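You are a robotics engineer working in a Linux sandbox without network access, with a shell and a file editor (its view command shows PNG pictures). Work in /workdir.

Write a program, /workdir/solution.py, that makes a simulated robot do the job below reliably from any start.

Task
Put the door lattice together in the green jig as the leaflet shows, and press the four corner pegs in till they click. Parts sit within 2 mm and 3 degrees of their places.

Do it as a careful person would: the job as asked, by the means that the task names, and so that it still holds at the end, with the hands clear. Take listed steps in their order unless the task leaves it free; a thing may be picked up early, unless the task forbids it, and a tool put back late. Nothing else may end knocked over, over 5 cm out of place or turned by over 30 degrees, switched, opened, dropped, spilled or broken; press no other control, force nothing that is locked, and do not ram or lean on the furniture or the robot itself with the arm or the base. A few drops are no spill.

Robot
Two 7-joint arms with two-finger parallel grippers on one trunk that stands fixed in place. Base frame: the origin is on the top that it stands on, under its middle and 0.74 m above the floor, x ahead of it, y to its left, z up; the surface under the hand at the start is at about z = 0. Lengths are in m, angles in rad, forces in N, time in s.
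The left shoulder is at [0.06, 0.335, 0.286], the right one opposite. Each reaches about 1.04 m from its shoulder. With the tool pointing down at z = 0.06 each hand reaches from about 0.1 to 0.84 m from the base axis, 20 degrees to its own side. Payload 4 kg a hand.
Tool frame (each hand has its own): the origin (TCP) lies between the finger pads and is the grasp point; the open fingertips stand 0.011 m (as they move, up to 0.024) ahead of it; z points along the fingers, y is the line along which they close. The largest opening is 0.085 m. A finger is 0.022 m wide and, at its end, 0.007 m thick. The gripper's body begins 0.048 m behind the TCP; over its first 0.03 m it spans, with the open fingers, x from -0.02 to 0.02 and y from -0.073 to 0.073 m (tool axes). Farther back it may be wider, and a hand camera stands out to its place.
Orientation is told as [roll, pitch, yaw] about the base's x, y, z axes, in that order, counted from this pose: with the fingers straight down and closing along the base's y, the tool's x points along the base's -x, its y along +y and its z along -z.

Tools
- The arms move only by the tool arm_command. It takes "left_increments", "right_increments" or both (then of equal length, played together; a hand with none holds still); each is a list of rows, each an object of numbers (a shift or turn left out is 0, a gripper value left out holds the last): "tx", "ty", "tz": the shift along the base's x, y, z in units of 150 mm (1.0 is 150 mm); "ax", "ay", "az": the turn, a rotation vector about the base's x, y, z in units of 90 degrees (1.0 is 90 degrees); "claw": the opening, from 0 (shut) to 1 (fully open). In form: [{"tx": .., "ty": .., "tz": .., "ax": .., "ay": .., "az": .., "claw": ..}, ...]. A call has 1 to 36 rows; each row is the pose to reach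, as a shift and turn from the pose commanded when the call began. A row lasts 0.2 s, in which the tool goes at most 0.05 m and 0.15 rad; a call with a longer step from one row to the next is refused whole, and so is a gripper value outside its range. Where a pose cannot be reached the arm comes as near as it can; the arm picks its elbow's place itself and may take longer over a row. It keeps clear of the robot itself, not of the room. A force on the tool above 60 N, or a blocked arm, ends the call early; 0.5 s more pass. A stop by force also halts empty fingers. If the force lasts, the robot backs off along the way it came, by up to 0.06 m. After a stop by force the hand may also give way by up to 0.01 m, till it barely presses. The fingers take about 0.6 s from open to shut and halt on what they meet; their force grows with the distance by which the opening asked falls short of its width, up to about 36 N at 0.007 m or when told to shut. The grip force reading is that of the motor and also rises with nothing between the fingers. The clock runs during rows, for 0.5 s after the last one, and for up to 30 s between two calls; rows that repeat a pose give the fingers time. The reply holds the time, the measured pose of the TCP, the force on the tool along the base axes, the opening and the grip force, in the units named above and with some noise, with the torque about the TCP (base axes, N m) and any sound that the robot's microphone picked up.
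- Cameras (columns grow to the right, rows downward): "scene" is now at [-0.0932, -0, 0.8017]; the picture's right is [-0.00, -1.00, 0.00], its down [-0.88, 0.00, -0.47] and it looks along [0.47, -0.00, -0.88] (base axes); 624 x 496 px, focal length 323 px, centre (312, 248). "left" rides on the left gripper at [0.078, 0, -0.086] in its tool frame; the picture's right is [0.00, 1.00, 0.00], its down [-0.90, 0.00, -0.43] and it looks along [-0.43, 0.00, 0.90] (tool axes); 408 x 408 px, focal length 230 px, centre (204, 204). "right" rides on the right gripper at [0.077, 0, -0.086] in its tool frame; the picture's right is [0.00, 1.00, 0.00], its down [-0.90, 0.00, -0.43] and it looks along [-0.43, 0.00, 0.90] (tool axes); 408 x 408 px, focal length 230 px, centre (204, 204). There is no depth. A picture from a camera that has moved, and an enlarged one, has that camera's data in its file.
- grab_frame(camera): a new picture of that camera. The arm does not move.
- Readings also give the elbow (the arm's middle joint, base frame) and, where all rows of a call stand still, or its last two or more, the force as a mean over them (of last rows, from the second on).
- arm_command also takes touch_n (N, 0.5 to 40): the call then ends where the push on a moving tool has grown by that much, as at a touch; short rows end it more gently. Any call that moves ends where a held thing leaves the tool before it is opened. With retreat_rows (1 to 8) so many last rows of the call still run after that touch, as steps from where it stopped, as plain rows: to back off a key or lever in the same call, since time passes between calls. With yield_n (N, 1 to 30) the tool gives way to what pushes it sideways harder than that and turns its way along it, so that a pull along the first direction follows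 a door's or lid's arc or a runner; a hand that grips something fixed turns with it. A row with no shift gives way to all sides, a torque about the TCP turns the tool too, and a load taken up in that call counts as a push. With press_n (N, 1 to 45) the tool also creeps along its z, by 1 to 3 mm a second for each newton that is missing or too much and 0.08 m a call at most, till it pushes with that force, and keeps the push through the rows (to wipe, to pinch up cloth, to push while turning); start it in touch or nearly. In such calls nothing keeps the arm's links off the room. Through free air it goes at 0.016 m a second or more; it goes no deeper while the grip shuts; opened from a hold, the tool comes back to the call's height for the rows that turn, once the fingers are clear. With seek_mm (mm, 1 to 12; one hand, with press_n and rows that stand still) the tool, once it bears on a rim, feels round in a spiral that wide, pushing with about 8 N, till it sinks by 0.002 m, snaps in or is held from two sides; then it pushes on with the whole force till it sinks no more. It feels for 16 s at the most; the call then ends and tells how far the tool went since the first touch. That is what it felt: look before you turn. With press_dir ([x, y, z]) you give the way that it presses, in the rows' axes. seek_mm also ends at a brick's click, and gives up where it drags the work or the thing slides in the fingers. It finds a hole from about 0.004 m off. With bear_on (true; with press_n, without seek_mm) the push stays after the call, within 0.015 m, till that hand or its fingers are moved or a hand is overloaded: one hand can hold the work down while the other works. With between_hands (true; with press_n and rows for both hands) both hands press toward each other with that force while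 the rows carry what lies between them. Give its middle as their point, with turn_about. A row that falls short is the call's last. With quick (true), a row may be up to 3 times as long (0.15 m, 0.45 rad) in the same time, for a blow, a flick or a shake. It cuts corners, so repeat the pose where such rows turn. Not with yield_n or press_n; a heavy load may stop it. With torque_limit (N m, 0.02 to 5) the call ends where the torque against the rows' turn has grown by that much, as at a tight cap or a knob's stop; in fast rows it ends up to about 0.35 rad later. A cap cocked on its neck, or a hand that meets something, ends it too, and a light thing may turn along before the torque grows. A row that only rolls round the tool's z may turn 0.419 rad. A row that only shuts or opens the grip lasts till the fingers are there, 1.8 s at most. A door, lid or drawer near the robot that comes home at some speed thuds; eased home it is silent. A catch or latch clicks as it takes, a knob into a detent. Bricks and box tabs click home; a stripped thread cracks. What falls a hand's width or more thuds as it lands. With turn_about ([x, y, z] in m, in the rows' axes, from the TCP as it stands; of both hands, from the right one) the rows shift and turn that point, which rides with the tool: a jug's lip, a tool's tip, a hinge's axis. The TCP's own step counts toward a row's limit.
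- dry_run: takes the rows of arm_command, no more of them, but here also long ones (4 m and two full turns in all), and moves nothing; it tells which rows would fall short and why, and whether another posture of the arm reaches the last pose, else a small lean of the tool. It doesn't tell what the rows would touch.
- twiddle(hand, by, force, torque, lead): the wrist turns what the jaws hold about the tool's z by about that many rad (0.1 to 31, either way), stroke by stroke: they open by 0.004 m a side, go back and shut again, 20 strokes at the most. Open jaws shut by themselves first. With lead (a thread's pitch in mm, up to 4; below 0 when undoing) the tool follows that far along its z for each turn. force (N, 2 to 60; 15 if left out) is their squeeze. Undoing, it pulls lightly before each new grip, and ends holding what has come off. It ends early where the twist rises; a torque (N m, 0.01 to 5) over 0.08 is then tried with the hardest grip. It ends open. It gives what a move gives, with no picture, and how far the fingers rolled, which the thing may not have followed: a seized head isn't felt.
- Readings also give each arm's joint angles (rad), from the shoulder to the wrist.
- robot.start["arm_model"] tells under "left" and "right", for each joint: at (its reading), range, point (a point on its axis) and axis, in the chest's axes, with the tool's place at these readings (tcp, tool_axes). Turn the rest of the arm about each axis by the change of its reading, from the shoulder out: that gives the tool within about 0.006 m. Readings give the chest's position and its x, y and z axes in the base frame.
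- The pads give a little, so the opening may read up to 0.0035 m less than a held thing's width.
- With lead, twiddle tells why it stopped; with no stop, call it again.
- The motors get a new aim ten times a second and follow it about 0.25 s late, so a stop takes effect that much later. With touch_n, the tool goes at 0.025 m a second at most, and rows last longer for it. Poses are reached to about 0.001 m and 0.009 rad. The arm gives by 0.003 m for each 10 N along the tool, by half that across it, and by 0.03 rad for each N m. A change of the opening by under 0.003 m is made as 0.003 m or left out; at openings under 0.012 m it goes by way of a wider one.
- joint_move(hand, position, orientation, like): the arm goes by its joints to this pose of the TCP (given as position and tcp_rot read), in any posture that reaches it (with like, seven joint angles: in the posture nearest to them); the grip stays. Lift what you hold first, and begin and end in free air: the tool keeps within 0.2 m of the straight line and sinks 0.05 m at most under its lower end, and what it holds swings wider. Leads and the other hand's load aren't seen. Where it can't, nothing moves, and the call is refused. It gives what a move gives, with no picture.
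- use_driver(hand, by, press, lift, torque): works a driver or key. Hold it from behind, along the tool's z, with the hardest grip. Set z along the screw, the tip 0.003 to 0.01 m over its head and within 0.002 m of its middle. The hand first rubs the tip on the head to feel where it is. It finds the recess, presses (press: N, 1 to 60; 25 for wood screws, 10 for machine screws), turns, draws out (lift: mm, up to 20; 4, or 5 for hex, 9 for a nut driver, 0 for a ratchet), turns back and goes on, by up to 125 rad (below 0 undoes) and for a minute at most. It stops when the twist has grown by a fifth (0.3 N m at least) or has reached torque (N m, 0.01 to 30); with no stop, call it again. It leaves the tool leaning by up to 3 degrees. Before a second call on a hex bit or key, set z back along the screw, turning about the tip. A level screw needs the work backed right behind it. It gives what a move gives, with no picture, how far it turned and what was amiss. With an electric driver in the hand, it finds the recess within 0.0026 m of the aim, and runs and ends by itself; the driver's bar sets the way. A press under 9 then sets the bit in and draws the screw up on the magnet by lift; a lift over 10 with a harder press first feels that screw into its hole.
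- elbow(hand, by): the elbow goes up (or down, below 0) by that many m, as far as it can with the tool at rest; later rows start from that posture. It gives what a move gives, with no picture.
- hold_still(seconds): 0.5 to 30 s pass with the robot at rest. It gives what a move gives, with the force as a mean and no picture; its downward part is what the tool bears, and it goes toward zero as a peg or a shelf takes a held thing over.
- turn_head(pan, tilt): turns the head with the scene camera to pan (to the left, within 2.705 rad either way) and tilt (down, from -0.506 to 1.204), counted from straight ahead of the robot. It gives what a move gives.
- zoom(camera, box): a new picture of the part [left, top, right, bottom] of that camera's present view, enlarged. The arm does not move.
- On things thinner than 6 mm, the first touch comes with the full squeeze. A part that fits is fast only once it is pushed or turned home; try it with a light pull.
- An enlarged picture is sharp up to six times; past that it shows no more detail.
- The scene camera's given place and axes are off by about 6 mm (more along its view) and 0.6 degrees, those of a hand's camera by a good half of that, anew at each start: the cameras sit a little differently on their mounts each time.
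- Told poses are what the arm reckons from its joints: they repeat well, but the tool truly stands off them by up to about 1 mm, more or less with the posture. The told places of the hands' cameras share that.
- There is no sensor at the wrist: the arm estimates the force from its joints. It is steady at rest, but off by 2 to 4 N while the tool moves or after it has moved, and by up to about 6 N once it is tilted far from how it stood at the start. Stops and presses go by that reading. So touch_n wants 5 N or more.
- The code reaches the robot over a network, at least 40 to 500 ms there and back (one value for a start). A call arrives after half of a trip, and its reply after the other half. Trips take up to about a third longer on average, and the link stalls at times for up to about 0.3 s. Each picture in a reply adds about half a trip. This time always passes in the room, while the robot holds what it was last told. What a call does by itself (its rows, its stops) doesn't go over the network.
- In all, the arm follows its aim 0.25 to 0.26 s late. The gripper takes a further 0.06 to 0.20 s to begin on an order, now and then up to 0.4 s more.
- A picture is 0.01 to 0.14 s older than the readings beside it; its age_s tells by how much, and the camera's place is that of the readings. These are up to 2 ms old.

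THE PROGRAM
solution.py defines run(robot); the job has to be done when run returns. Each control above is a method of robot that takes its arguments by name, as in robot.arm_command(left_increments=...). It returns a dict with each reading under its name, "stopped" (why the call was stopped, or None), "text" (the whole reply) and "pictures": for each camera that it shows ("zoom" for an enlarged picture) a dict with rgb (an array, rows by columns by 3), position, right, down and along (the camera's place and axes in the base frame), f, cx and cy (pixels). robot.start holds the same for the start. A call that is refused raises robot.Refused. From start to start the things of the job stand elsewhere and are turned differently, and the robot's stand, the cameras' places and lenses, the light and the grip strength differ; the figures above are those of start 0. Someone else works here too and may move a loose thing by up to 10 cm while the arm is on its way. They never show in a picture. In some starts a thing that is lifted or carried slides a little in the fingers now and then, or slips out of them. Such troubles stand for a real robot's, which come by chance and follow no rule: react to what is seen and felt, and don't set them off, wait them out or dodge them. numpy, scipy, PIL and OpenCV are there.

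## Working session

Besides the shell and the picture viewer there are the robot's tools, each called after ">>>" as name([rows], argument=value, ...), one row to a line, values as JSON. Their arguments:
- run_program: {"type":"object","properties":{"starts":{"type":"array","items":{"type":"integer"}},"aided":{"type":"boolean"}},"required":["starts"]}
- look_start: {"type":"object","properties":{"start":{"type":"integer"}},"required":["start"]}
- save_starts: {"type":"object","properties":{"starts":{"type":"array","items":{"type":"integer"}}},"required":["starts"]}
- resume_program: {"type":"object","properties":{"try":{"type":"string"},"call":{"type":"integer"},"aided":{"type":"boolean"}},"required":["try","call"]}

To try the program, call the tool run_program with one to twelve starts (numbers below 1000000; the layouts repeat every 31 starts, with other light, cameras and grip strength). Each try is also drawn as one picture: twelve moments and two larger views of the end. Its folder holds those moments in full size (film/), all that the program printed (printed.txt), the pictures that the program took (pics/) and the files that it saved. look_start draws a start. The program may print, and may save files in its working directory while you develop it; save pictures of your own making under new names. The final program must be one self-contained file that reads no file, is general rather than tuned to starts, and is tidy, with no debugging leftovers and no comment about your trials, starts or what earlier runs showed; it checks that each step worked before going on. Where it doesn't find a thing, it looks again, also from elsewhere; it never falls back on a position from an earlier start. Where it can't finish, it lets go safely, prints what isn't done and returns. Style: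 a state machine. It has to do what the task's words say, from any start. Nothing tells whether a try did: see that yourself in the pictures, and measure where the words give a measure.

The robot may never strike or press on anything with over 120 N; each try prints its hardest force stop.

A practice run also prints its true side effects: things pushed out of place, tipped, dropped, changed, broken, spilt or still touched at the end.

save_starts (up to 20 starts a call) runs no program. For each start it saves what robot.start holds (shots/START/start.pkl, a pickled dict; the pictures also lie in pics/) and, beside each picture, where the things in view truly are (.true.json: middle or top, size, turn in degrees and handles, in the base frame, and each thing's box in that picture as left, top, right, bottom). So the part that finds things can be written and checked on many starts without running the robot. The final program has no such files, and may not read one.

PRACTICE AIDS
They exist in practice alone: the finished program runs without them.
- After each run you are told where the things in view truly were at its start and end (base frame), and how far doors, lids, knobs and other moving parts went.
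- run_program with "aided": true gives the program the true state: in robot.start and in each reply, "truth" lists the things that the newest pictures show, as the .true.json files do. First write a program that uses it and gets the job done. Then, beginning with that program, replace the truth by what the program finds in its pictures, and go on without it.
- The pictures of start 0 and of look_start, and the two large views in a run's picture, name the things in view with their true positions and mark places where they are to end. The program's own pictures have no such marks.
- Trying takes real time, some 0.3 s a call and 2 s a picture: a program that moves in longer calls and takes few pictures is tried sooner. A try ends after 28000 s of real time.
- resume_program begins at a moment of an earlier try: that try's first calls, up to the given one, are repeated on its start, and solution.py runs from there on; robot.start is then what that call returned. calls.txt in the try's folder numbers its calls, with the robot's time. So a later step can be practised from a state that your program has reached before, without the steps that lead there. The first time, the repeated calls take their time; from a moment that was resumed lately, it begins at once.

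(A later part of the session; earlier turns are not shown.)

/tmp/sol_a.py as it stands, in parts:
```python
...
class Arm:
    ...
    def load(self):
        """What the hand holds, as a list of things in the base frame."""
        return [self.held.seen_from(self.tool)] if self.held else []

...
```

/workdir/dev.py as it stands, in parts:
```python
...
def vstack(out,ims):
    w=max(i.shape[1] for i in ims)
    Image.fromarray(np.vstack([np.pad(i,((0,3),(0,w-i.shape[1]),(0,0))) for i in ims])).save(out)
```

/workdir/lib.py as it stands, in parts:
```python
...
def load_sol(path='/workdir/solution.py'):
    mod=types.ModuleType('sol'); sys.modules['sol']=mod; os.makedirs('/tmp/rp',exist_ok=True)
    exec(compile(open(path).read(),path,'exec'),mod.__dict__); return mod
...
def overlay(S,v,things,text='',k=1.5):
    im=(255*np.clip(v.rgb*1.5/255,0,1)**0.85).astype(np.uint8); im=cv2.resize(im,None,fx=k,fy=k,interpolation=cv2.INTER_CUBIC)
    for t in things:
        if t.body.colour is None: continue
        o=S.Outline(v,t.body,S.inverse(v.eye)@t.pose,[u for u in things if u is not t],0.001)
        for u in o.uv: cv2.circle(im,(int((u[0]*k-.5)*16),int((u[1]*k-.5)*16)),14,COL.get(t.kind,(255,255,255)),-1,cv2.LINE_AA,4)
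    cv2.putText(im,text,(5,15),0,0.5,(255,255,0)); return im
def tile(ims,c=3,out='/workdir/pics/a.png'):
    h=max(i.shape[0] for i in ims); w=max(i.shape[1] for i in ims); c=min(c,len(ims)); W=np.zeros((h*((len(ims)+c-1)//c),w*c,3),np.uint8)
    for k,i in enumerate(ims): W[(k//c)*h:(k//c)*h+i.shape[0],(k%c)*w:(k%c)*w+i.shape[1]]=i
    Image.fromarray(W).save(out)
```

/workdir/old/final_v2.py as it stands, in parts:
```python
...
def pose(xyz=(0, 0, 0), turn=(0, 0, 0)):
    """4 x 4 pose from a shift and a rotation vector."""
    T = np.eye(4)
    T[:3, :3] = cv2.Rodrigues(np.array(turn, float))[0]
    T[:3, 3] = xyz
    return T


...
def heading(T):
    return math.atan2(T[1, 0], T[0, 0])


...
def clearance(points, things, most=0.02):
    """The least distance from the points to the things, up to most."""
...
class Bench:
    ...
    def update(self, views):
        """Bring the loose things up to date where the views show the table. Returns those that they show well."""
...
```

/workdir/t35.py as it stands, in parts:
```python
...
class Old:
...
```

View /workdir/pics/a.png

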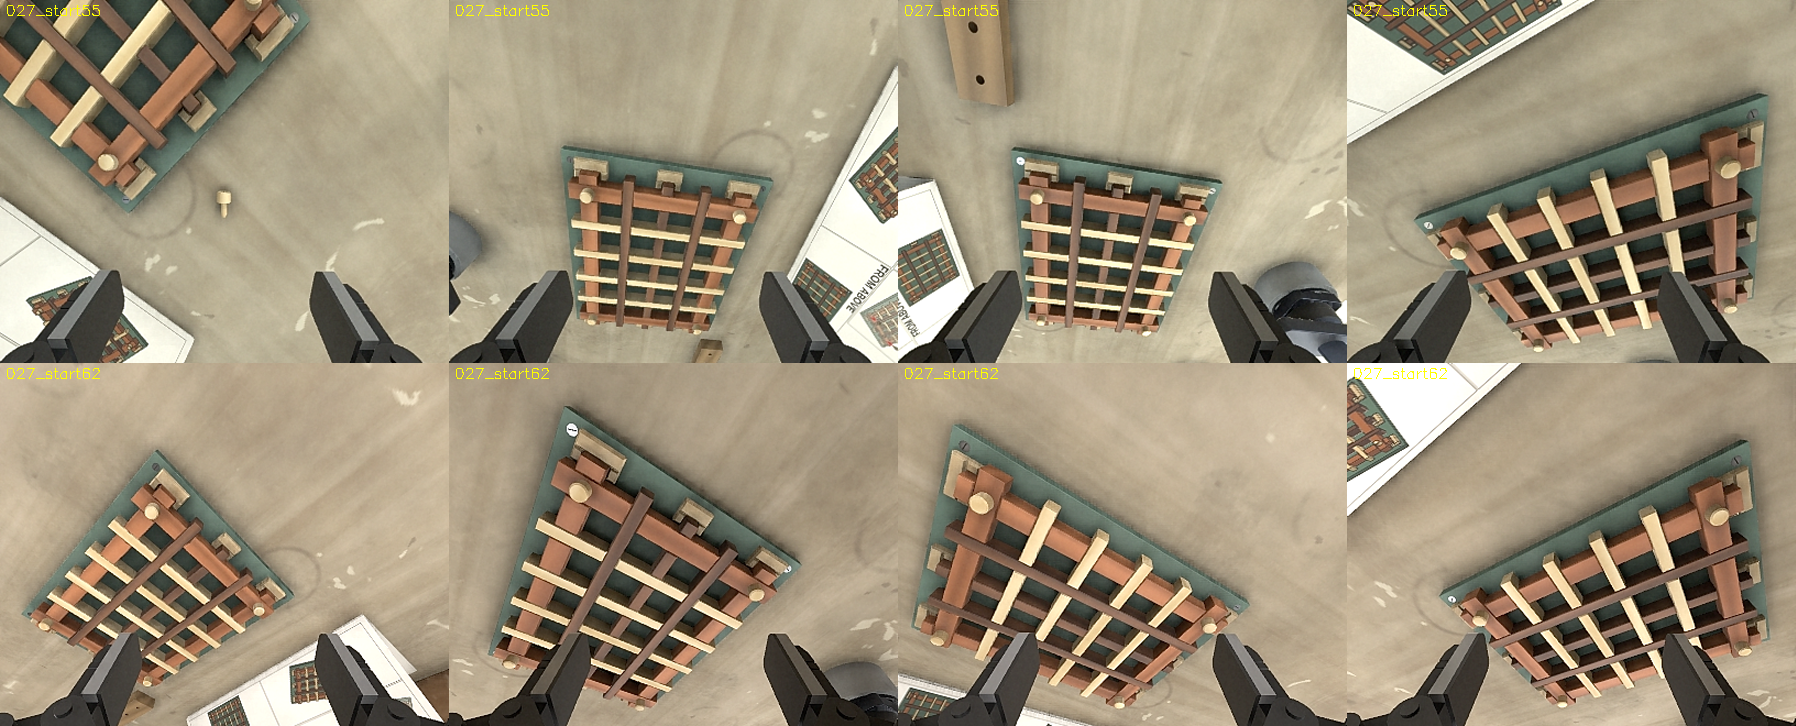

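>>> run_program(starts=[26,27,28,29,30])

```text
start 26: the program ran to its end; ended at 838 s after 432 calls; force stops 0; side effects: none; picture: runs/028_start26/film.png
truly, at the start (base frame, m): 
truly, at the end (base frame, m): long frame rail middle [0.262, -0.15, 0.021], turned -90.0 degrees; long frame rail middle [0.438, -0.15, 0.021], turned -90.0 degrees; long lattice bar middle [0.35, -0.15, 0.021], turned 90.0 degrees; long lattice bar middle [0.394, -0.15, 0.021], turned 90.0 degrees; long lattice bar middle [0.306, -0.15, 0.021], turned -90.0 degrees; short frame stile middle [0.35, -0.032, 0.021], turned 0.0 degrees; short frame stile middle [0.35, -0.268, 0.021], turned 0.0 degrees; short lattice bar middle [0.35, -0.222, 0.021], turned 0.0 degrees; short lattice bar middle [0.35, -0.078, 0.021], turned 0.0 degrees; short lattice bar middle [0.35, -0.126, 0.021], turned 0.0 degrees; short lattice bar middle [0.35, -0.174, 0.021], turned 0.0 degrees; corner peg middle [0.438, -0.268, 0.028], turned 72.0 degrees; corner peg middle [0.262, -0.031, 0.028], turned -10.0 degrees; corner peg middle [0.438, -0.032, 0.028], turned 113.0 degrees; corner peg middle [0.262, -0.268, 0.028], turned 30.0 degrees
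The lattice is together and its pegs are home.

start 27: the program ran to its end; ended at 870 s after 407 calls; force stops 0; side effects: none; picture: runs/028_start27/film.png
truly, at the start (base frame, m): 
truly, at the end (base frame, m): 
Setback: a corner peg does not lie as it seemed to
Setback: a long lattice bar does not lie as it seemed to
Setback: a long lattice bar does not lie as it seemed to
No short lattice bar was found that can be taken.
Not in place: 2 x short lattice bar, 2 x long lattice bar, 4 x corner peg

start 28: the program ran to its end; ended at 785 s after 439 calls; force stops 0; side effects: none; picture: runs/028_start28/film.png
truly, at the start (base frame, m): 
truly, at the end (base frame, m): long frame rail middle [0.388, 0.05, 0.021], turned -90.0 degrees; long frame rail middle [0.212, 0.05, 0.021], turned -90.0 degrees; long lattice bar middle [0.3, 0.05, 0.021], turned -90.0 degrees; long lattice bar middle [0.256, 0.05, 0.021], turned -90.0 degrees; long lattice bar middle [0.344, 0.05, 0.021], turned -90.0 degrees; short frame stile middle [0.3, -0.068, 0.021], turned 0.0 degrees; short frame stile middle [0.301, 0.168, 0.021], turned 0.0 degrees; short lattice bar middle [0.3, 0.122, 0.021], turned 0.0 degrees; short lattice bar middle [0.3, 0.026, 0.021], turned 0.0 degrees; short lattice bar middle [0.3, -0.022, 0.021], turned 180.0 degrees; short lattice bar middle [0.3, 0.074, 0.021], turned 180.0 degrees; corner peg middle [0.212, -0.068, 0.028], turned -1.0 degrees; corner peg middle [0.388, -0.068, 0.028], turned 75.0 degrees; corner peg middle [0.213, 0.168, 0.028], turned -10.0 degrees
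The lattice is together and its pegs are home.

start 29: the program ran to its end; ended at 1389 s after 603 calls; force stops 0; side effects: none; picture: runs/028_start29/film.png
truly, at the start (base frame, m): 
truly, at the end (base frame, m): long frame rail middle [0.438, 0.05, 0.021], turned -90.0 degrees; long frame rail middle [0.262, 0.05, 0.021], turned -90.0 degrees; long lattice bar middle [0.35, 0.05, 0.021], turned -90.0 degrees; long lattice bar middle [0.306, 0.05, 0.021], turned -90.0 degrees; long lattice bar middle [0.394, 0.05, 0.021], turned -90.0 degrees; short frame stile middle [0.35, 0.168, 0.021], turned 0.0 degrees; short frame stile middle [0.349, -0.068, 0.021], turned 0.0 degrees; short lattice bar middle [0.35, 0.122, 0.021], turned 0.0 degrees; short lattice bar middle [0.35, -0.022, 0.021], turned -180.0 degrees; short lattice bar middle [0.35, 0.026, 0.021], turned 0.0 degrees; short lattice bar middle [0.349, 0.074, 0.021], turned 0.0 degrees; corner peg middle [0.261, -0.068, 0.028], turned 179.0 degrees; corner peg middle [0.438, 0.168, 0.027], turned -11.0 degrees; corner peg middle [0.437, -0.068, 0.028], turned 32.0 degrees
Setback: a long lattice bar slipped out of the fingers
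Setback: a short lattice bar slipped out of the fingers
Setback: a short lattice bar slipped out of the fingers
Setback: a corner peg slipped out of the fingers
Setback: a corner peg slipped out of the fingers
Setback: a corner peg slipped out of the fingers
The lattice is together and its pegs are home.

start 30: the program ran to its end; ended at 820 s after 214 calls; force stops 0; side effects: none; picture: runs/028_start30/film.png
truly, at the start (base frame, m): 
truly, at the end (base frame, m): 
No long frame rail was found that can be taken.
Not in place: 1 x long frame rail, 3 x long lattice bar, 2 x short frame stile, 4 x short lattice bar, 4 x corner peg
```

View /workdir/runs/028_start27/film.png

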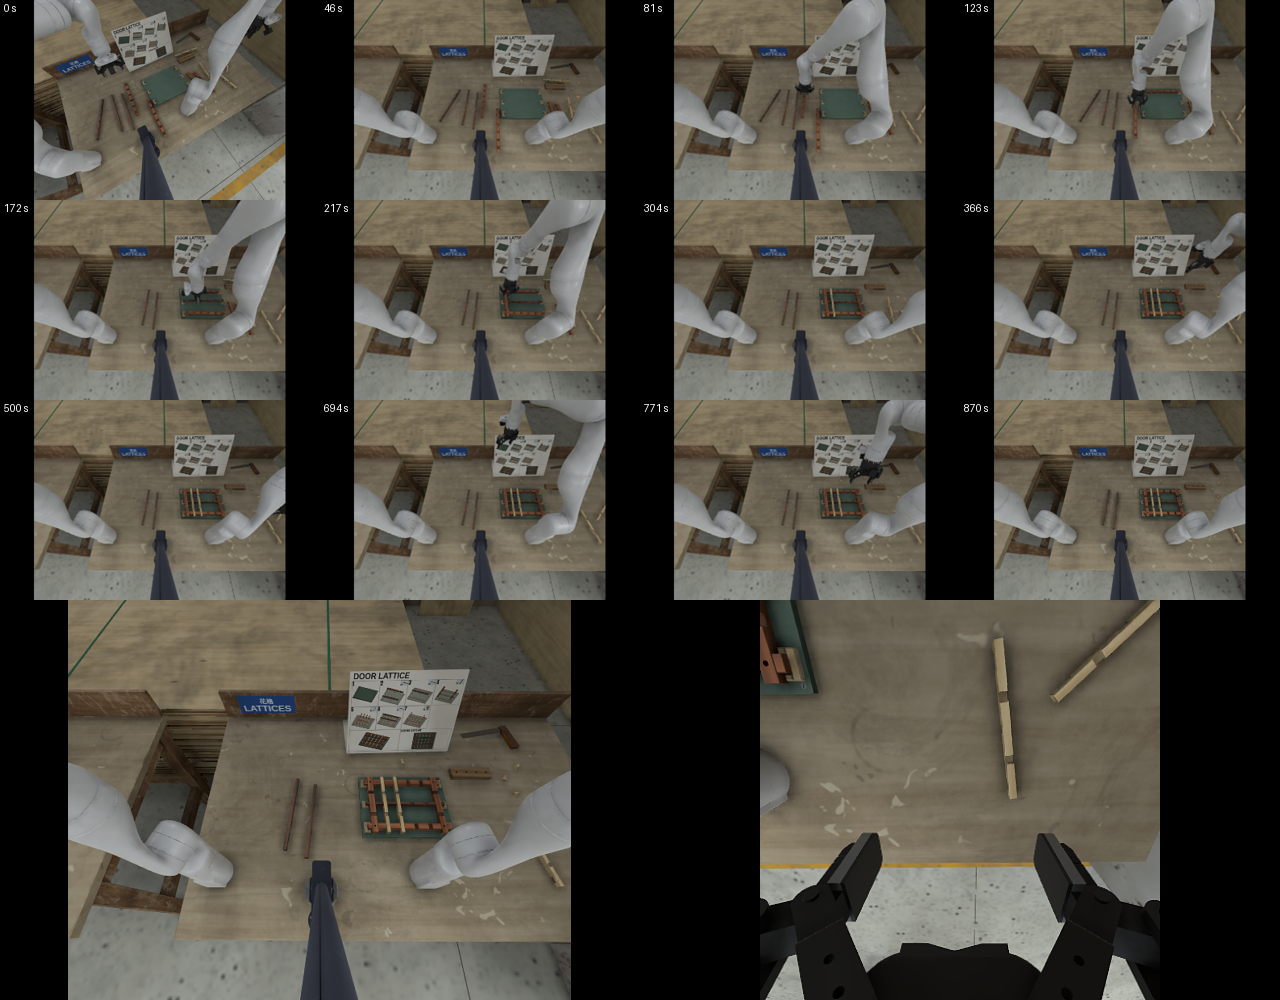

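View /workdir/runs/028_start30/film.png

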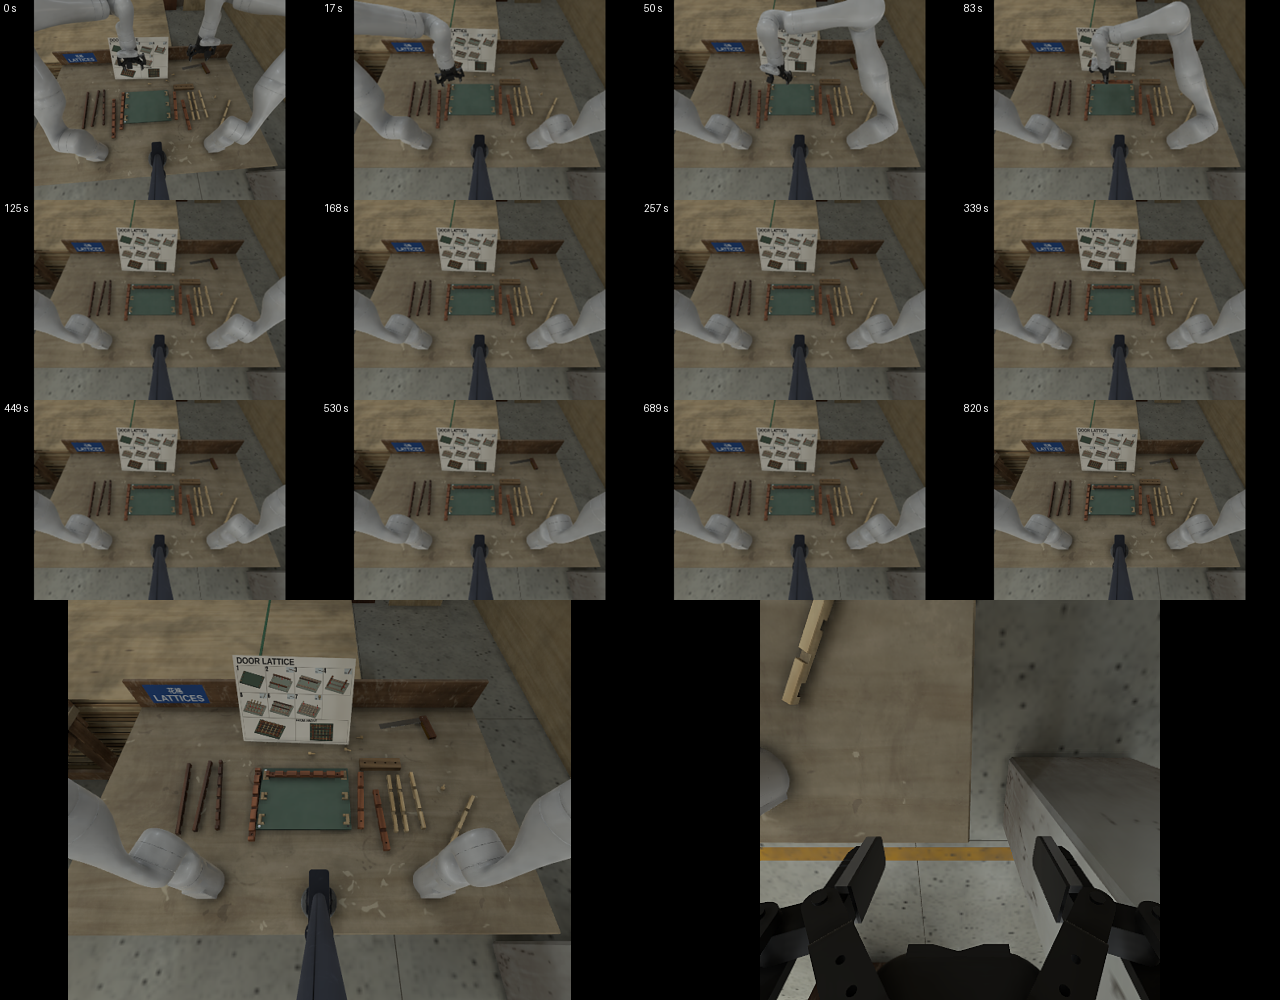

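```bash
cd /workdir && python3 t34.py runs/028_start28 runs/028_start29; ls runs/028_start30/film
```

```text
runs/028_start28 3 views | bars: aside max 1.2, proud max 1.6 | pegs aside [0.2 0.3 0.2 0.1] proud [ 0.  -0.  -0.2 -0.2]
runs/028_start29 3 views | bars: aside max 0.9, proud max 1.5 | pegs aside [0.1 0.2 0.2 0. ] proud [-0.2  0.9 -0.   0.9]
00_0s.png
01_17s.png
02_50s.png
03_83s.png
04_125s.png
05_168s.png
06_257s.png
07_339s.png
08_449s.png
09_530s.png
10_689s.png
11_820s.png
```

>>> save_starts(starts=[27,30,26,28,29])

```text
shots/27: start.pkl, 
shots/30: start.pkl, 
shots/26: start.pkl, 
shots/28: start.pkl, 
shots/29: start.pkl, 
```

```bash
cd /workdir && cat src/d_detect.py
```

```text
# ---------------------------------------------------------------- finding things

AREA_LOW, AREA_HIGH, CELL = np.array([-0.06, -0.70]), np.array([0.66, 0.70]), 1.5 * MM
FAMILIES = {"red": ("rail", "stile", "dark"), "pale": ("pale",)}


def in_area(points):
    return ((points[..., :2] > AREA_LOW) & (points[..., :2] < AREA_HIGH)).all(axis=-1)


def jig_things(at):
    return [Thing("plate", at), Thing("cradles", at)]


def learn_table_colour(views):
    """Take a camera's colour balance from the commonest colour on the table."""
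    colours = []
    for view in views:
        uv = view.grid(6)
        spots = view.on_level(uv, 0).reshape(-1, 3)
        keep = (spots[:, 0] > 0.1) & (spots[:, 0] < 0.55) & (np.abs(spots[:, 1]) < 0.6) & ~view.hidden(spots)
        colours.append(view.sample(cv2.blur(view.rgb, (3, 3)), uv).reshape(-1, 3)[keep])
    colours, guess = np.vstack(colours), Camera().table_colour
    for width in (0.12, 0.08, 0.05, 0.05):
        red, yellow, _ = tones(colours, guess)
        near = (np.abs(red) < 0.7 * width) & (np.abs(yellow) < width)
        if near.sum() > 50:
            guess = np.median(colours[near], axis=0)
    views[0].camera.table_colour = guess


class Mosaic:
    """The table from above, put together from views: for each cell the view that sees it best."""

    def __init__(self, views, level, known):
        self.views = views
        edge = np.vstack([v.on_level(v.size * np.array([[0, 0], [0, 1], [1, 0], [1, 1.0]]), level) for v in views])
        low, high = np.maximum(edge.min(axis=0)[:2], AREA_LOW), np.minimum(edge.max(axis=0)[:2], AREA_HIGH)
        x, y = np.meshgrid(*(np.arange(a, max(b, a + 2 * CELL), CELL) for a, b in zip(low, high)), indexing="ij")
        self.low, self.points = low, np.dstack([x, y, np.full_like(x, level)])
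        self.source, sharpest = np.full(x.shape, -1), np.zeros(x.shape)
        for index, view in enumerate(views):
            seen = view.shows(view.project(self.points), 1)
            coarse = self.points[::2, ::2]
            free = seen[::2, ::2].copy()
            free[free] = ~view.hidden(coarse[free], known)
            seen &= np.repeat(np.repeat(free, 2, axis=0), 2, axis=1)[:x.shape[0], :x.shape[1]]
            sharpness = seen * view.f / np.linalg.norm(self.points - view.eye[:3, 3], axis=2) ** 2
            self.source[sharpness > sharpest] = index
            sharpest = np.maximum(sharpness, sharpest)

    def paint(self, image_of):
        out = np.zeros(self.source.shape, np.float32)
        for index, view in enumerate(self.views):
            mine = self.source == index
            out[mine] = view.sample(image_of(view), view.project(self.points))[mine]
        return out

    def votes(self, colour):
        """1 where a material is seen, -1 where another is, 0 where nothing can be seen."""
        return (2 * self.paint(lambda view: view.evidence(colour)) - 1) * (self.source >= 0)

    def read(self, image, spots):
        return ndimage.map_coordinates(image, np.moveaxis((spots[..., :2] - self.low) / CELL, -1, 0), order=1)

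    def covered(self, thing, margin=2):
        """The cells in which a thing is seen."""
        out, into = np.zeros(self.source.shape, bool), inverse(thing.pose)
        near = np.linalg.norm(self.points - thing.middle, axis=2) < np.linalg.norm(thing.body.high) + 0.04
        for index, view in enumerate(self.views):
            mine = near & (self.source == index)
            out[mine] = np.isfinite(thing.body.strike(carry(into, view.eye[:3, 3]), carry(into, self.points[mine])))
        return ndimage.binary_dilation(out, iterations=margin)

    def views_of(self, spots):
        cells = np.clip(np.round((spots[:, :2] - self.low) / CELL).astype(int), 0, np.array(self.source.shape) - 1)
        return [self.views[i] for i in np.unique(self.source[cells[:, 0], cells[:, 1]]) if i >= 0]


def blobs(mask, least_area):
    labels, count = ndimage.label(mask)
    sizes = np.bincount(labels.ravel(), minlength=count + 1)
    return [labels == k for k in np.argsort(-sizes) if k and sizes[k] * CELL ** 2 >= least_area]


def oblong(points):
    """Middle, yaw of the long side, and the two side lengths of the least rectangle round the points."""
    middle, sides, angle = cv2.minAreaRect((points[:, :2] / MM).astype(np.float32))
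    return np.array(middle) * MM, angle * DEG + (math.pi / 2) * (sides[1] > sides[0]), max(sides) * MM, min(sides) * MM


def find_jig(views):
    """The jig's pose, with its x toward the robot's left, or None."""
    mosaic = Mosaic(views, PLATE_TOP * MM, [])
    for blob in blobs(ndimage.binary_opening(mosaic.votes("green") > 0, iterations=3), 0.02):
        middle, yaw, length, width = oblong(mosaic.points[blob])
        if abs(length - 0.316) < 0.03 and abs(width - 0.244) < 0.03:
            return flat(*middle, 0, math.pi / 2 + wrap(yaw - math.pi / 2, math.pi))
    return None


def find_leaflet(views, jig):
    """The leaflet, placed by its lower edge, or None."""
    mosaic = Mosaic(views, 0.0, jig_things(jig))
    white = (mosaic.paint(lambda v: v.tones[..., 2]) > 0.3) & (mosaic.paint(lambda v: v.tones[..., 1]) < -0.03)
    for blob in blobs(ndimage.binary_closing(white, iterations=2) & (mosaic.points[..., 0] > jig[0, 3]), 0.008):
        columns = np.flatnonzero(blob.any(axis=0))
        front = mosaic.points[blob.argmax(axis=0)[columns], columns]
        inner = front[len(front) // 4:-len(front) // 4]
        slope, offset = np.polyfit(inner[:, 1], inner[:, 0], 1)
        edge = front[np.abs(front[:, 0] - slope * front[:, 1] - offset) < 0.008]
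        if len(edge) and np.ptp(edge[:, 1]) > 0.3:
            y = (edge[:, 1].min() + edge[:, 1].max()) / 2
            return Thing("leaflet", flat(slope * y + offset, y, 0, -math.atan(slope)))
    return None


def resting(kind, x, y, yaw, turn=(0, 0, 0), floor=0.0):
    """A thing that is turned like this and lies on a level floor."""
    T = flat(x, y, 0, yaw) @ pose(turn=turn)
    return Thing(kind, shifted(T, UP * (floor - carry(T, SHAPES[kind].corners)[:, 2].min())))


def on_the_level(shift, turn):
    """The spread and the reach for a fit in which a thing can only slide and spin."""
    return [shift, shift, 0, 0, 0, turn], 1.5 * shift


def follow(thing, views, others):
    """Fit a thing that is thought to lie about where it was last seen."""
    return refine(thing, views, others, *on_the_level(4 * MM, (15 if thing.kind == "peg" else 2) * DEG))


def unexplained(candidates, views, others):
    """For each candidate, the share of the colours' variance round them that its faces do not account for."""
    left, total = np.zeros(len(candidates)), 1e-9
    for view in views:
        mask = np.zeros(view.size[::-1], np.uint8)
        for thing in candidates:
            corners = np.clip(view.project(thing.corners), -5000, 5000).astype(np.int32)
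            cv2.fillConvexPoly(mask, cv2.convexHull(corners), 1)
        rows, columns = np.nonzero(cv2.dilate(mask, np.ones((5, 5), np.uint8)))
        pick = slice(None, None, 1 + len(rows) // 6000)
        rows, columns = rows[pick], columns[pick]
        spots = view.on_level(np.stack([columns, rows], axis=1) + 0.5, candidates[0].middle[2])
        free = ~view.hidden(spots, others)
        if free.sum() < 20:
            continue
        spots, eye = spots[free], view.eye[:3, 3]
        colours = view.tones[rows[free], columns[free]] * [3, 2, 1]
        total += colours.var(axis=0).sum() * len(colours)
        for index, thing in enumerate(candidates):
            into = inverse(thing.pose)
            hit = thing.body.strike(carry(into, eye), carry(into, spots))
            level = (eye + np.minimum(hit, 9)[:, None] * (spots - eye)) @ thing.upward
            face = np.isfinite(hit) * (1 + (level > (thing.corners @ thing.upward).max() - 0.8 * MM))
            left[index] += sum(colours[face == k].var(axis=0).sum() * (face == k).sum() for k in np.unique(face))
    return left / total


def likeliest(guesses, views, others, spread, reach):
    """The guess that accounts best for the views once it is fitted, or None if none does."""
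    fits = [refine(thing, views, others, spread, reach)[0] for thing in guesses]
    fits = [thing for thing in fits if thing.quality > (0.6 if thing.kind == "peg" else 0.55)]
    if not fits:
        return None
    marks = unexplained(fits, views, others) - 0.4 * np.array([thing.quality for thing in fits])
    log('   likeliest', *['%s %.2f' % (desc(t), m) for m, t in sorted(zip(marks, fits), key=lambda p: p[0])[:4]]) if spread[2] else 0  #DEV
    return fits[int(np.argmin(marks))]


def bar_guesses(colour, centre, along, votes_at, rolls=4):
    """Bars on a line, rolled in so many ways, whose lengths suit the votes for their colour along it."""
    steps = np.arange(-0.36, 0.36, 2 * MM)
    line, across = centre + steps[:, None] * along, unit(np.cross(UP, along))
    profile = np.mean([votes_at(line + k * MM * across) for k in (-3, 0, 3)], axis=0)
    guesses = []
    for kind in FAMILIES[colour]:
        half = SHAPES[kind].high[0]
        score = np.convolve(profile, np.ones(int(half / MM)), "same") * 2 * MM - 9 * (np.abs(steps) > half)
        T = pose(line[int(np.median(np.flatnonzero(score > score.max() - 3 * MM)))])
        T[:3, :3] = np.stack([along, across, np.cross(along, across)], axis=1)
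        guesses += [(score.max(), Thing(kind, T @ pose(turn=(k * 2 * math.pi / rolls, 0, 0)))) for k in range(rolls)]
    top = max(score for score, _ in guesses)
    return [thing for score, thing in guesses if score > max(0.05, top - 0.04)]


def peg_guesses(head, floor):
    """Pegs with their heads about at a spot, lying any way round or standing on their heads."""
    return [resting("peg", *(head[:2] - 5 * MM * flat(0, 0, 0, yaw)[:2, 0]), yaw, (0, math.pi / 2, 0), floor)
            for yaw in np.arange(8) * 45 * DEG] + [resting("peg", *head[:2], 0, (math.pi, 0, 0), floor)]


def laid_flat(thing, floor=0.0):
    """The thing as it would lie on a level floor, with the same side up."""
    T = moved(thing.pose, [0, 0, 0, *unit(np.cross(thing.upward, UP)) * math.acos(min(1.0, thing.upward[2]))])
    return Thing(thing.kind, shifted(T, UP * (floor - carry(T, thing.body.corners)[:, 2].min())), thing.quality)


def best_line(points):
    """A point on the narrow strip that holds most of the points, and the strip's yaw."""
    best = (-1, None, None)
    for yaw in np.arange(0, 180, 1.5) * DEG:
        across = points[:, :2] @ [-math.sin(yaw), math.cos(yaw)]
        counts = ndimage.gaussian_filter1d(np.bincount(((across - across.min()) / MM).astype(int)).astype(float), 5,
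                                           mode="constant")
        if counts.max() > best[0]:
            best = (counts.max(), np.abs(across - across.min() - (counts.argmax() + 0.5) * MM) < 0.009, yaw)
    return points[best[1]].mean(axis=0), best[2]


def find_bars(mosaic, colour, others):
    """The bars of one family of colours that lie flat on the table."""
    votes, found = mosaic.votes(colour), []
    untried = ndimage.binary_opening(ndimage.binary_closing(votes > 0, iterations=2), iterations=2)
    for _ in range(16):
        patches = blobs(untried, 600 * MM ** 2)
        if not patches:
            break
        centre, yaw = best_line(mosaic.points[patches[0]])
        along, across = flat(0, 0, 0, yaw)[:3, :2].T
        guesses = map(laid_flat, bar_guesses(colour, centre, along, lambda line: mosaic.read(votes, line)))
        strip = patches[0] & (np.abs((mosaic.points - centre) @ across) < 0.012)
        views = mosaic.views_of(mosaic.points[strip])
        bar = likeliest(guesses, views, others + found, *on_the_level(7 * MM, 2.5 * DEG))
        if bar:
            found.append(bar)
            strip = mosaic.covered(bar)
            votes[strip] = 0
        untried &= ~strip
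    return found


def find_block(mosaic, others):
    brown = (mosaic.votes("brown") > 0) & (mosaic.paint(lambda v: v.tones[..., 2]) < 0.2)
    for blob in blobs(ndimage.binary_opening(brown, iterations=8), 0.003):
        middle, yaw, _, _ = oblong(mosaic.points[blob])
        views = mosaic.views_of(mosaic.points[blob])
        block, _ = refine(resting("block", *middle, yaw), views, others, *on_the_level(0.01, 4 * DEG))
        if block.quality > 0.5:
            return [block]
    return []


def find_pegs(mosaic, others):
    """The pegs on the table."""
    mask, found = mosaic.votes("pale") > 0, []
    for thing in others:
        if thing.body.colour in ("pale", "brown"):
            mask &= ~mosaic.covered(thing, 1)
    for blob in blobs(ndimage.binary_opening(ndimage.binary_closing(mask)), 70 * MM ** 2)[:14]:
        depth = ndimage.distance_transform_edt(blob)
        if depth.max() * CELL < 3.5 * MM or blob.sum() * CELL ** 2 > 900 * MM ** 2:
            continue
        head, views = mosaic.points[depth > 0.8 * depth.max()].mean(axis=0), mosaic.views_of(mosaic.points[blob])
        if peg := likeliest(peg_guesses(head, 0.0), views, others + found, *on_the_level(4 * MM, 25 * DEG)):
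            found.append(peg)
    return found


def find_loose(views, known):
    """Everything loose that the views show on the table."""
    mosaic = Mosaic(views, HEIGHT / 2 * MM, known)
    found = find_block(mosaic, known)
    for colour in ("red", "pale"):
        found += find_bars(Mosaic(views, HEIGHT / 2 * MM, known + found), colour, known + found)
    return [thing for thing in found + find_pegs(mosaic, known + found) if in_area(thing.middle)]


def novelty(view, colour, known):
    """A picture of where a colour is seen that no known thing accounts for."""
    rows, columns = np.nonzero(view.evidence(colour) > 0.5)
    alike = [thing for thing in known if thing.body.colour in (colour, "brown", None) or thing.kind in FAMILIES[colour]]
    coloured, explained = np.zeros((2, *view.size[::-1]), bool)
    coloured[rows, columns] = True
    explained[rows, columns] = view.hidden(view.on_level(np.stack([columns, rows], axis=1) + 0.5, -5 * MM), alike)
    return ndimage.binary_opening(coloured & ~ndimage.binary_dilation(explained, iterations=2)).astype(np.float32)


def look_up(view, image, points):
    """The picture's values at points in space; 0 outside of it."""
    uv = view.project(points)
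    columns, rows = np.clip(uv, 0, view.size - 1).astype(int).T
    return image[rows, columns] * view.shows(uv)


def consent(views, colour, points, known):
    """From -1 to 1: how far the views that can see each point agree that it has a colour."""
    seen = np.array([view.shows(view.project(points)) & ~view.hidden(points, known) for view in views])
    votes = np.array([2 * look_up(view, view.evidence(colour), points) - 1 for view in views])
    return (votes * seen).sum(axis=0) / np.maximum(seen.sum(axis=0), 2)


def fullest_rod(points):
    """The points that lie in the one straight rod, about as thick as a bar, that holds the most of them."""
    pairs = points[np.random.default_rng(0).integers(len(points), size=(200, 2))]
    rods = [np.linalg.norm(np.cross(points - a, unit(b - a)), axis=1) < 0.014
            for a, b in pairs if np.linalg.norm(b - a) > 0.06 and abs(unit(b - a)[2]) < 0.4]
    return max(rods, key=np.sum, default=np.zeros(len(points), bool))


def buried(thing, others):
    """Whether much of a thing would lie inside other things, where it cannot be."""
    points = np.vstack([thing.spine(-3 * MM) + side * 3 * MM * thing.upward for side in (-1, 1)])
    return np.mean([clearance(point[None], others) < -1.5 * MM for point in points]) > 0.3


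def find_astray(views, spot, known):
    """The parts round a spot that are not known, however and on whatever they lie, from views from several sides."""
    step, found = 3 * MM, []
    axes = [np.arange(at - 0.25, at + 0.25, step) for at in spot[:2]] + [np.arange(step, 0.07, step)]
    grid = np.stack(np.meshgrid(*axes, indexing="ij"), axis=-1)
    grid_points = grid.reshape(-1, 3)

    def filled(colour):
        mask = sum(look_up(view, novelty(view, colour, known + found), grid_points) for view in views) >= 2
        mask &= in_area(grid_points)
        mask[mask] = consent(views, colour, grid_points[mask], known + found) > 0.45
        return mask.reshape(grid.shape[:3])

    def accept(thing):
        good = thing is not None and thing.quality > 0.62 and not buried(thing, known + found)
        if good:
            found.append(thing if thing.aloft else laid_flat(thing))
        return good

    for colour in FAMILIES:
        points = grid[filled(colour)]
        for _ in range(3):
            rod = fullest_rod(points) if len(points) else []
            log('   rod', colour, len(points), np.sum(rod))  #DEV
            if np.sum(rod) < 100:
                break
            centre = points[rod].mean(axis=0)
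            along = np.linalg.svd(points[rod] - centre, full_matrices=False)[2][0]
            guesses = bar_guesses(colour, centre, along, lambda line: consent(views, colour, line, known + found), 12)
            if accept(likeliest(guesses, views, known + found, [6 * MM, 4 * MM, 6 * MM, 0.2, 0.05, 0.03], 9 * MM)):
                points = grid[filled(colour)]
            points = points[np.linalg.norm(np.cross(points - centre, along), axis=1) > 0.018]
    labels, _ = ndimage.label(filled("pale"))
    sizes = np.bincount(labels.ravel())
    for label in [k for k in np.argsort(-sizes) if k and 15 < sizes[k] < 600][:6]:
        head = grid[labels == label].mean(axis=0)
        log('   lump', sizes[label], head * 1000)  #DEV
        guesses = peg_guesses(head, max(0.0, head[2] - PEG_RADIUS * MM))
        accept(likeliest(guesses, views, known + found, [4 * MM, 4 * MM, 5 * MM, 0.1, 0.1, 0.4], 7 * MM))
    return found


def calibrate(views, jig, others=(), hold_jig=False):
    """Correct the mounting of the views' camera from the jig. Returns the jig's pose and the fit."""
    camera = views[0].camera
    before = camera.correction
    spread = [5 * MM] * 3 + [0.01] * 3 + ([FIXED] * 4 if hold_jig else [0.02, 0.02, 0.5 * MM, 0.05])

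    def jig_at(values):
        return moved(jig, [*values[6:9], 0, 0, values[9]])

    def placer(view):
        return lambda values: inverse(view.told @ before @ pose(values[:3], values[3:6])) @ jig_at(values)

    plate, posts = jig_things(jig)
    sights = [Sight(view, plate.body, placer(view), [posts, *others]) for view in views]
    sights += [Sight(view, posts.body, placer(view), list(others)) for view in views]
    result = fit(sights, spread, np.array([20, 12, 6, 3, 1.5, 1]) * MM)
    camera.correction = before @ pose(result.values[:3], result.values[3:6])
    return jig_at(result.values), result
```

```bash
cd /workdir && ls shots/27 shots/27/pics; python3 - <<'EOF'
import json,glob
for s in (27,30):
    seen={}
    for f in glob.glob(f'shots/{s}/pics/*.true.json'):
        d=json.load(open(f)); d=d if isinstance(d,list) else d.get('things',d)
        for t in d:
            seen[(t.get('name'),str(t.get('middle') or t.get('top')))]=t
    print('==',s)
    for k,t in sorted(seen.items()): print({a:b for a,b in t.items() if a!='box'})
EOF
ls shots
```

```text
shots/27:
pics
start.pkl

shots/27/pics:
000_left.json
000_left.png
000_right.json
000_right.png
000_scene.json
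000_scene.png
== 27
== 30
0
1
10
11
12
13
14
15
2
24
26
27
28
29
3
30
4
5
55
6
7
8
86
9
```

>>> look_start(start=27)

```text
t: 0.0
left_position: [0.3768, -0.0011, 0.2612]
left_tcp_rot: [-0.002, -0.004, -0.002]
left_contact_force: [0.0, 0.0, 0.0]
left_wrist_torque: [0.0, 0.0, 0.0]
left_finger_gap: 0.0851
left_grasp_force: 0.0
left_joint angles: [0.717, 0.396, -0.127, 1.513, 0.054, 1.23, 2.29]
left_elbow: [0.1848, 0.2281, 0.6738]
right_position: [0.21, -0.7811, 0.2825]
right_tcp_rot: [-0.002, 0.002, 0.003]
right_contact_force: [0.0, 0.0, 0.0]
right_wrist_torque: [0.0, 0.0, 0.0]
right_finger_gap: 0.0851
right_grasp_force: 0.0
right_joint angles: [-0.941, 0.435, 0.482, 1.417, -0.201, 1.337, -1.709]
right_elbow: [0.1607, -0.4792, 0.6659]
chest position: [0.0001, -0.0, 0.2858]
chest axes: [[1.0, 0.0, 0.0], [0.0, 1.0, 0.0], [0.0, 0.0, 1.0]]
head pan, tilt: [-0.508, 1.145]
pictures: runs/030_start27/pics/000_scene.png, runs/030_start27/pics/000_right.png, runs/030_start27/pics/000_left.png
```

>>> look_start(start=30)

```text
t: 0.0
left_position: [0.4481, 0.1035, 0.2738]
left_tcp_rot: [-0.002, 0.0, -0.002]
left_contact_force: [0.0, 0.0, 0.0]
left_wrist_torque: [0.0, 0.0, 0.0]
left_finger_gap: 0.0851
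left_grasp_force: 0.1
left_joint angles: [0.147, 0.422, -0.564, 1.503, 0.23, 1.281, 2.407]
left_elbow: [0.2291, 0.3119, 0.671]
right_position: [0.4735, -0.2679, 0.2958]
right_tcp_rot: [0.0, 0.0, -0.001]
right_contact_force: [0.0, 0.0, 0.0]
right_wrist_torque: [0.0, 0.0, 0.0]
right_finger_gap: 0.0851
right_grasp_force: 0.1
right_joint angles: [-0.651, 0.644, -1.4, 1.539, 0.637, 1.492, 2.375]
right_elbow: [0.251, -0.489, 0.6261]
chest position: [-0.0, 0.0002, 0.2857]
chest axes: [[1.0, 0.0, 0.0], [0.0, 1.0, 0.0], [0.0, 0.0, 1.0]]
head pan, tilt: [-0.07, 1.04]
pictures: runs/031_start30/pics/000_scene.png, runs/031_start30/pics/000_right.png, runs/031_start30/pics/000_left.png
```

View /workdir/runs/030_start27/pics/000_scene.png

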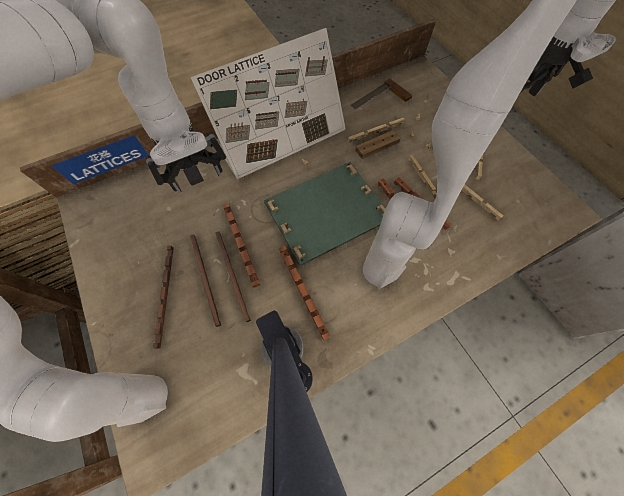

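View /workdir/runs/031_start30/pics/000_scene.png

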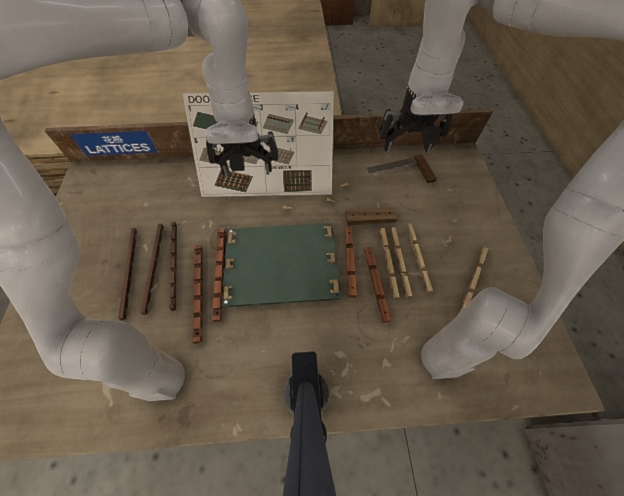

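```bash
cd /workdir && cat > t43.py <<'EOF'
# what the first scene views of a final-build run show
from t35 import *
S=load_sol('/workdir/old/final_v2.py'); np.set_printoptions(precision=3,suppress=True)
for d in sys.argv[1:]:
    o=Old(S,d); b=o.bench; b.update(o.first); print(d,'jig',o.jig[:3,3],S.heading(o.jig)/S.DEG,'leaflet',o.leaflet.middle)
    for t in b.loose: print('  ',t.kind,t.middle*1000,'yaw %.0f'%(S.heading(t.pose)/S.DEG),'up %.1f'%t.pose[2,2],'q %.2f'%t.quality,'gap to jig %.1f'%(S.clearance(np.vstack([t.corners]),b.built,1)*1000))
    tile([overlay(S,v,b.loose+b.built,k=1.0) for v in o.first],3,'/workdir/pics/%s.png'%d[-2:])
EOF
python3 t43.py runs/028_start27 runs/028_start30
```

```text
runs/028_start27 jig [ 0.299 -0.301  0.   ] 89.39302920656576 leaflet [ 0.554 -0.324  0.   ]
   block [ 435.623 -581.868   11.   ] yaw 89 up 1.0 q 0.95 gap to jig 45.0
   rail [ 110.686 -113.932    9.   ] yaw 177 up 1.0 q 0.90 gap to jig 11.7
   rail [323.859 -22.981   9.   ] yaw 174 up 1.0 q 1.00 gap to jig 98.6
   dark [285.897 218.328   9.   ] yaw 155 up 1.0 q 1.00 gap to jig 297.6
   dark [273.651 105.977   9.   ] yaw 173 up -1.0 q 0.89 gap to jig 228.3
   dark [247.285  36.264   9.   ] yaw 174 up -1.0 q 0.77 gap to jig 160.6
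   pale [ 494.107 -617.58     9.   ] yaw 85 up 1.0 q 0.98 gap to jig 77.5
   pale [ 229.986 -633.244    9.   ] yaw 172 up 1.0 q 0.94 gap to jig 154.9
   peg [ 495.254 -330.574    7.1  ] yaw 163 up 0.0 q 1.00 gap to jig 62.6
runs/028_start30 jig [ 0.35   0.049 -0.   ] 89.84197803922729 leaflet [0.587 0.092 0.   ]
   block [ 488.492 -230.924   11.   ] yaw 90 up 1.0 q 1.00 gap to jig 45.9
   rail [277.887 274.774   9.   ] yaw 6 up 1.0 q 0.94 gap to jig 49.4
   rail [329.198 221.458   9.   ] yaw 2 up 1.0 q 0.91 gap to jig 1.7
   stile [ 265.524 -209.421    9.   ] yaw 3 up 1.0 q 0.99 gap to jig 84.6
   stile [ 340.398 -147.388    9.   ] yaw 176 up 1.0 q 0.75 gap to jig 20.7
   dark [351.946 472.807   9.   ] yaw 6 up -1.0 q 1.00 gap to jig 245.7
   dark [362.508 407.878   9.   ] yaw 1 up -1.0 q 1.00 gap to jig 193.0
   dark [367.091 352.368   9.   ] yaw 8 up 1.0 q 1.00 gap to jig 120.4
   pale [ 327.326 -255.847    9.   ] yaw 179 up 1.0 q 0.99 gap to jig 139.9
   pale [ 327.542 -289.315    9.   ] yaw -0 up 1.0 q 0.98 gap to jig 174.6
   pale [ 338.489 -344.265    9.   ] yaw 2 up 1.0 q 0.98 gap to jig 226.4
   pale [ 257.717 -481.166    9.   ] yaw 146 up 1.0 q 0.92 gap to jig 306.3
   peg [ 561.923 -112.493    7.1  ] yaw 63 up 0.0 q 0.84 gap to jig 83.7
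   peg [ 624.693 -167.902    7.1  ] yaw -42 up 0.0 q 0.78 gap to jig 146.4
   peg [542.678  28.517   7.1  ] yaw 78 up 0.0 q 0.94 gap to jig 63.8
   peg [ 387.355 -449.386    7.1  ] yaw 153 up 0.0 q 1.00 gap to jig 329.8
```

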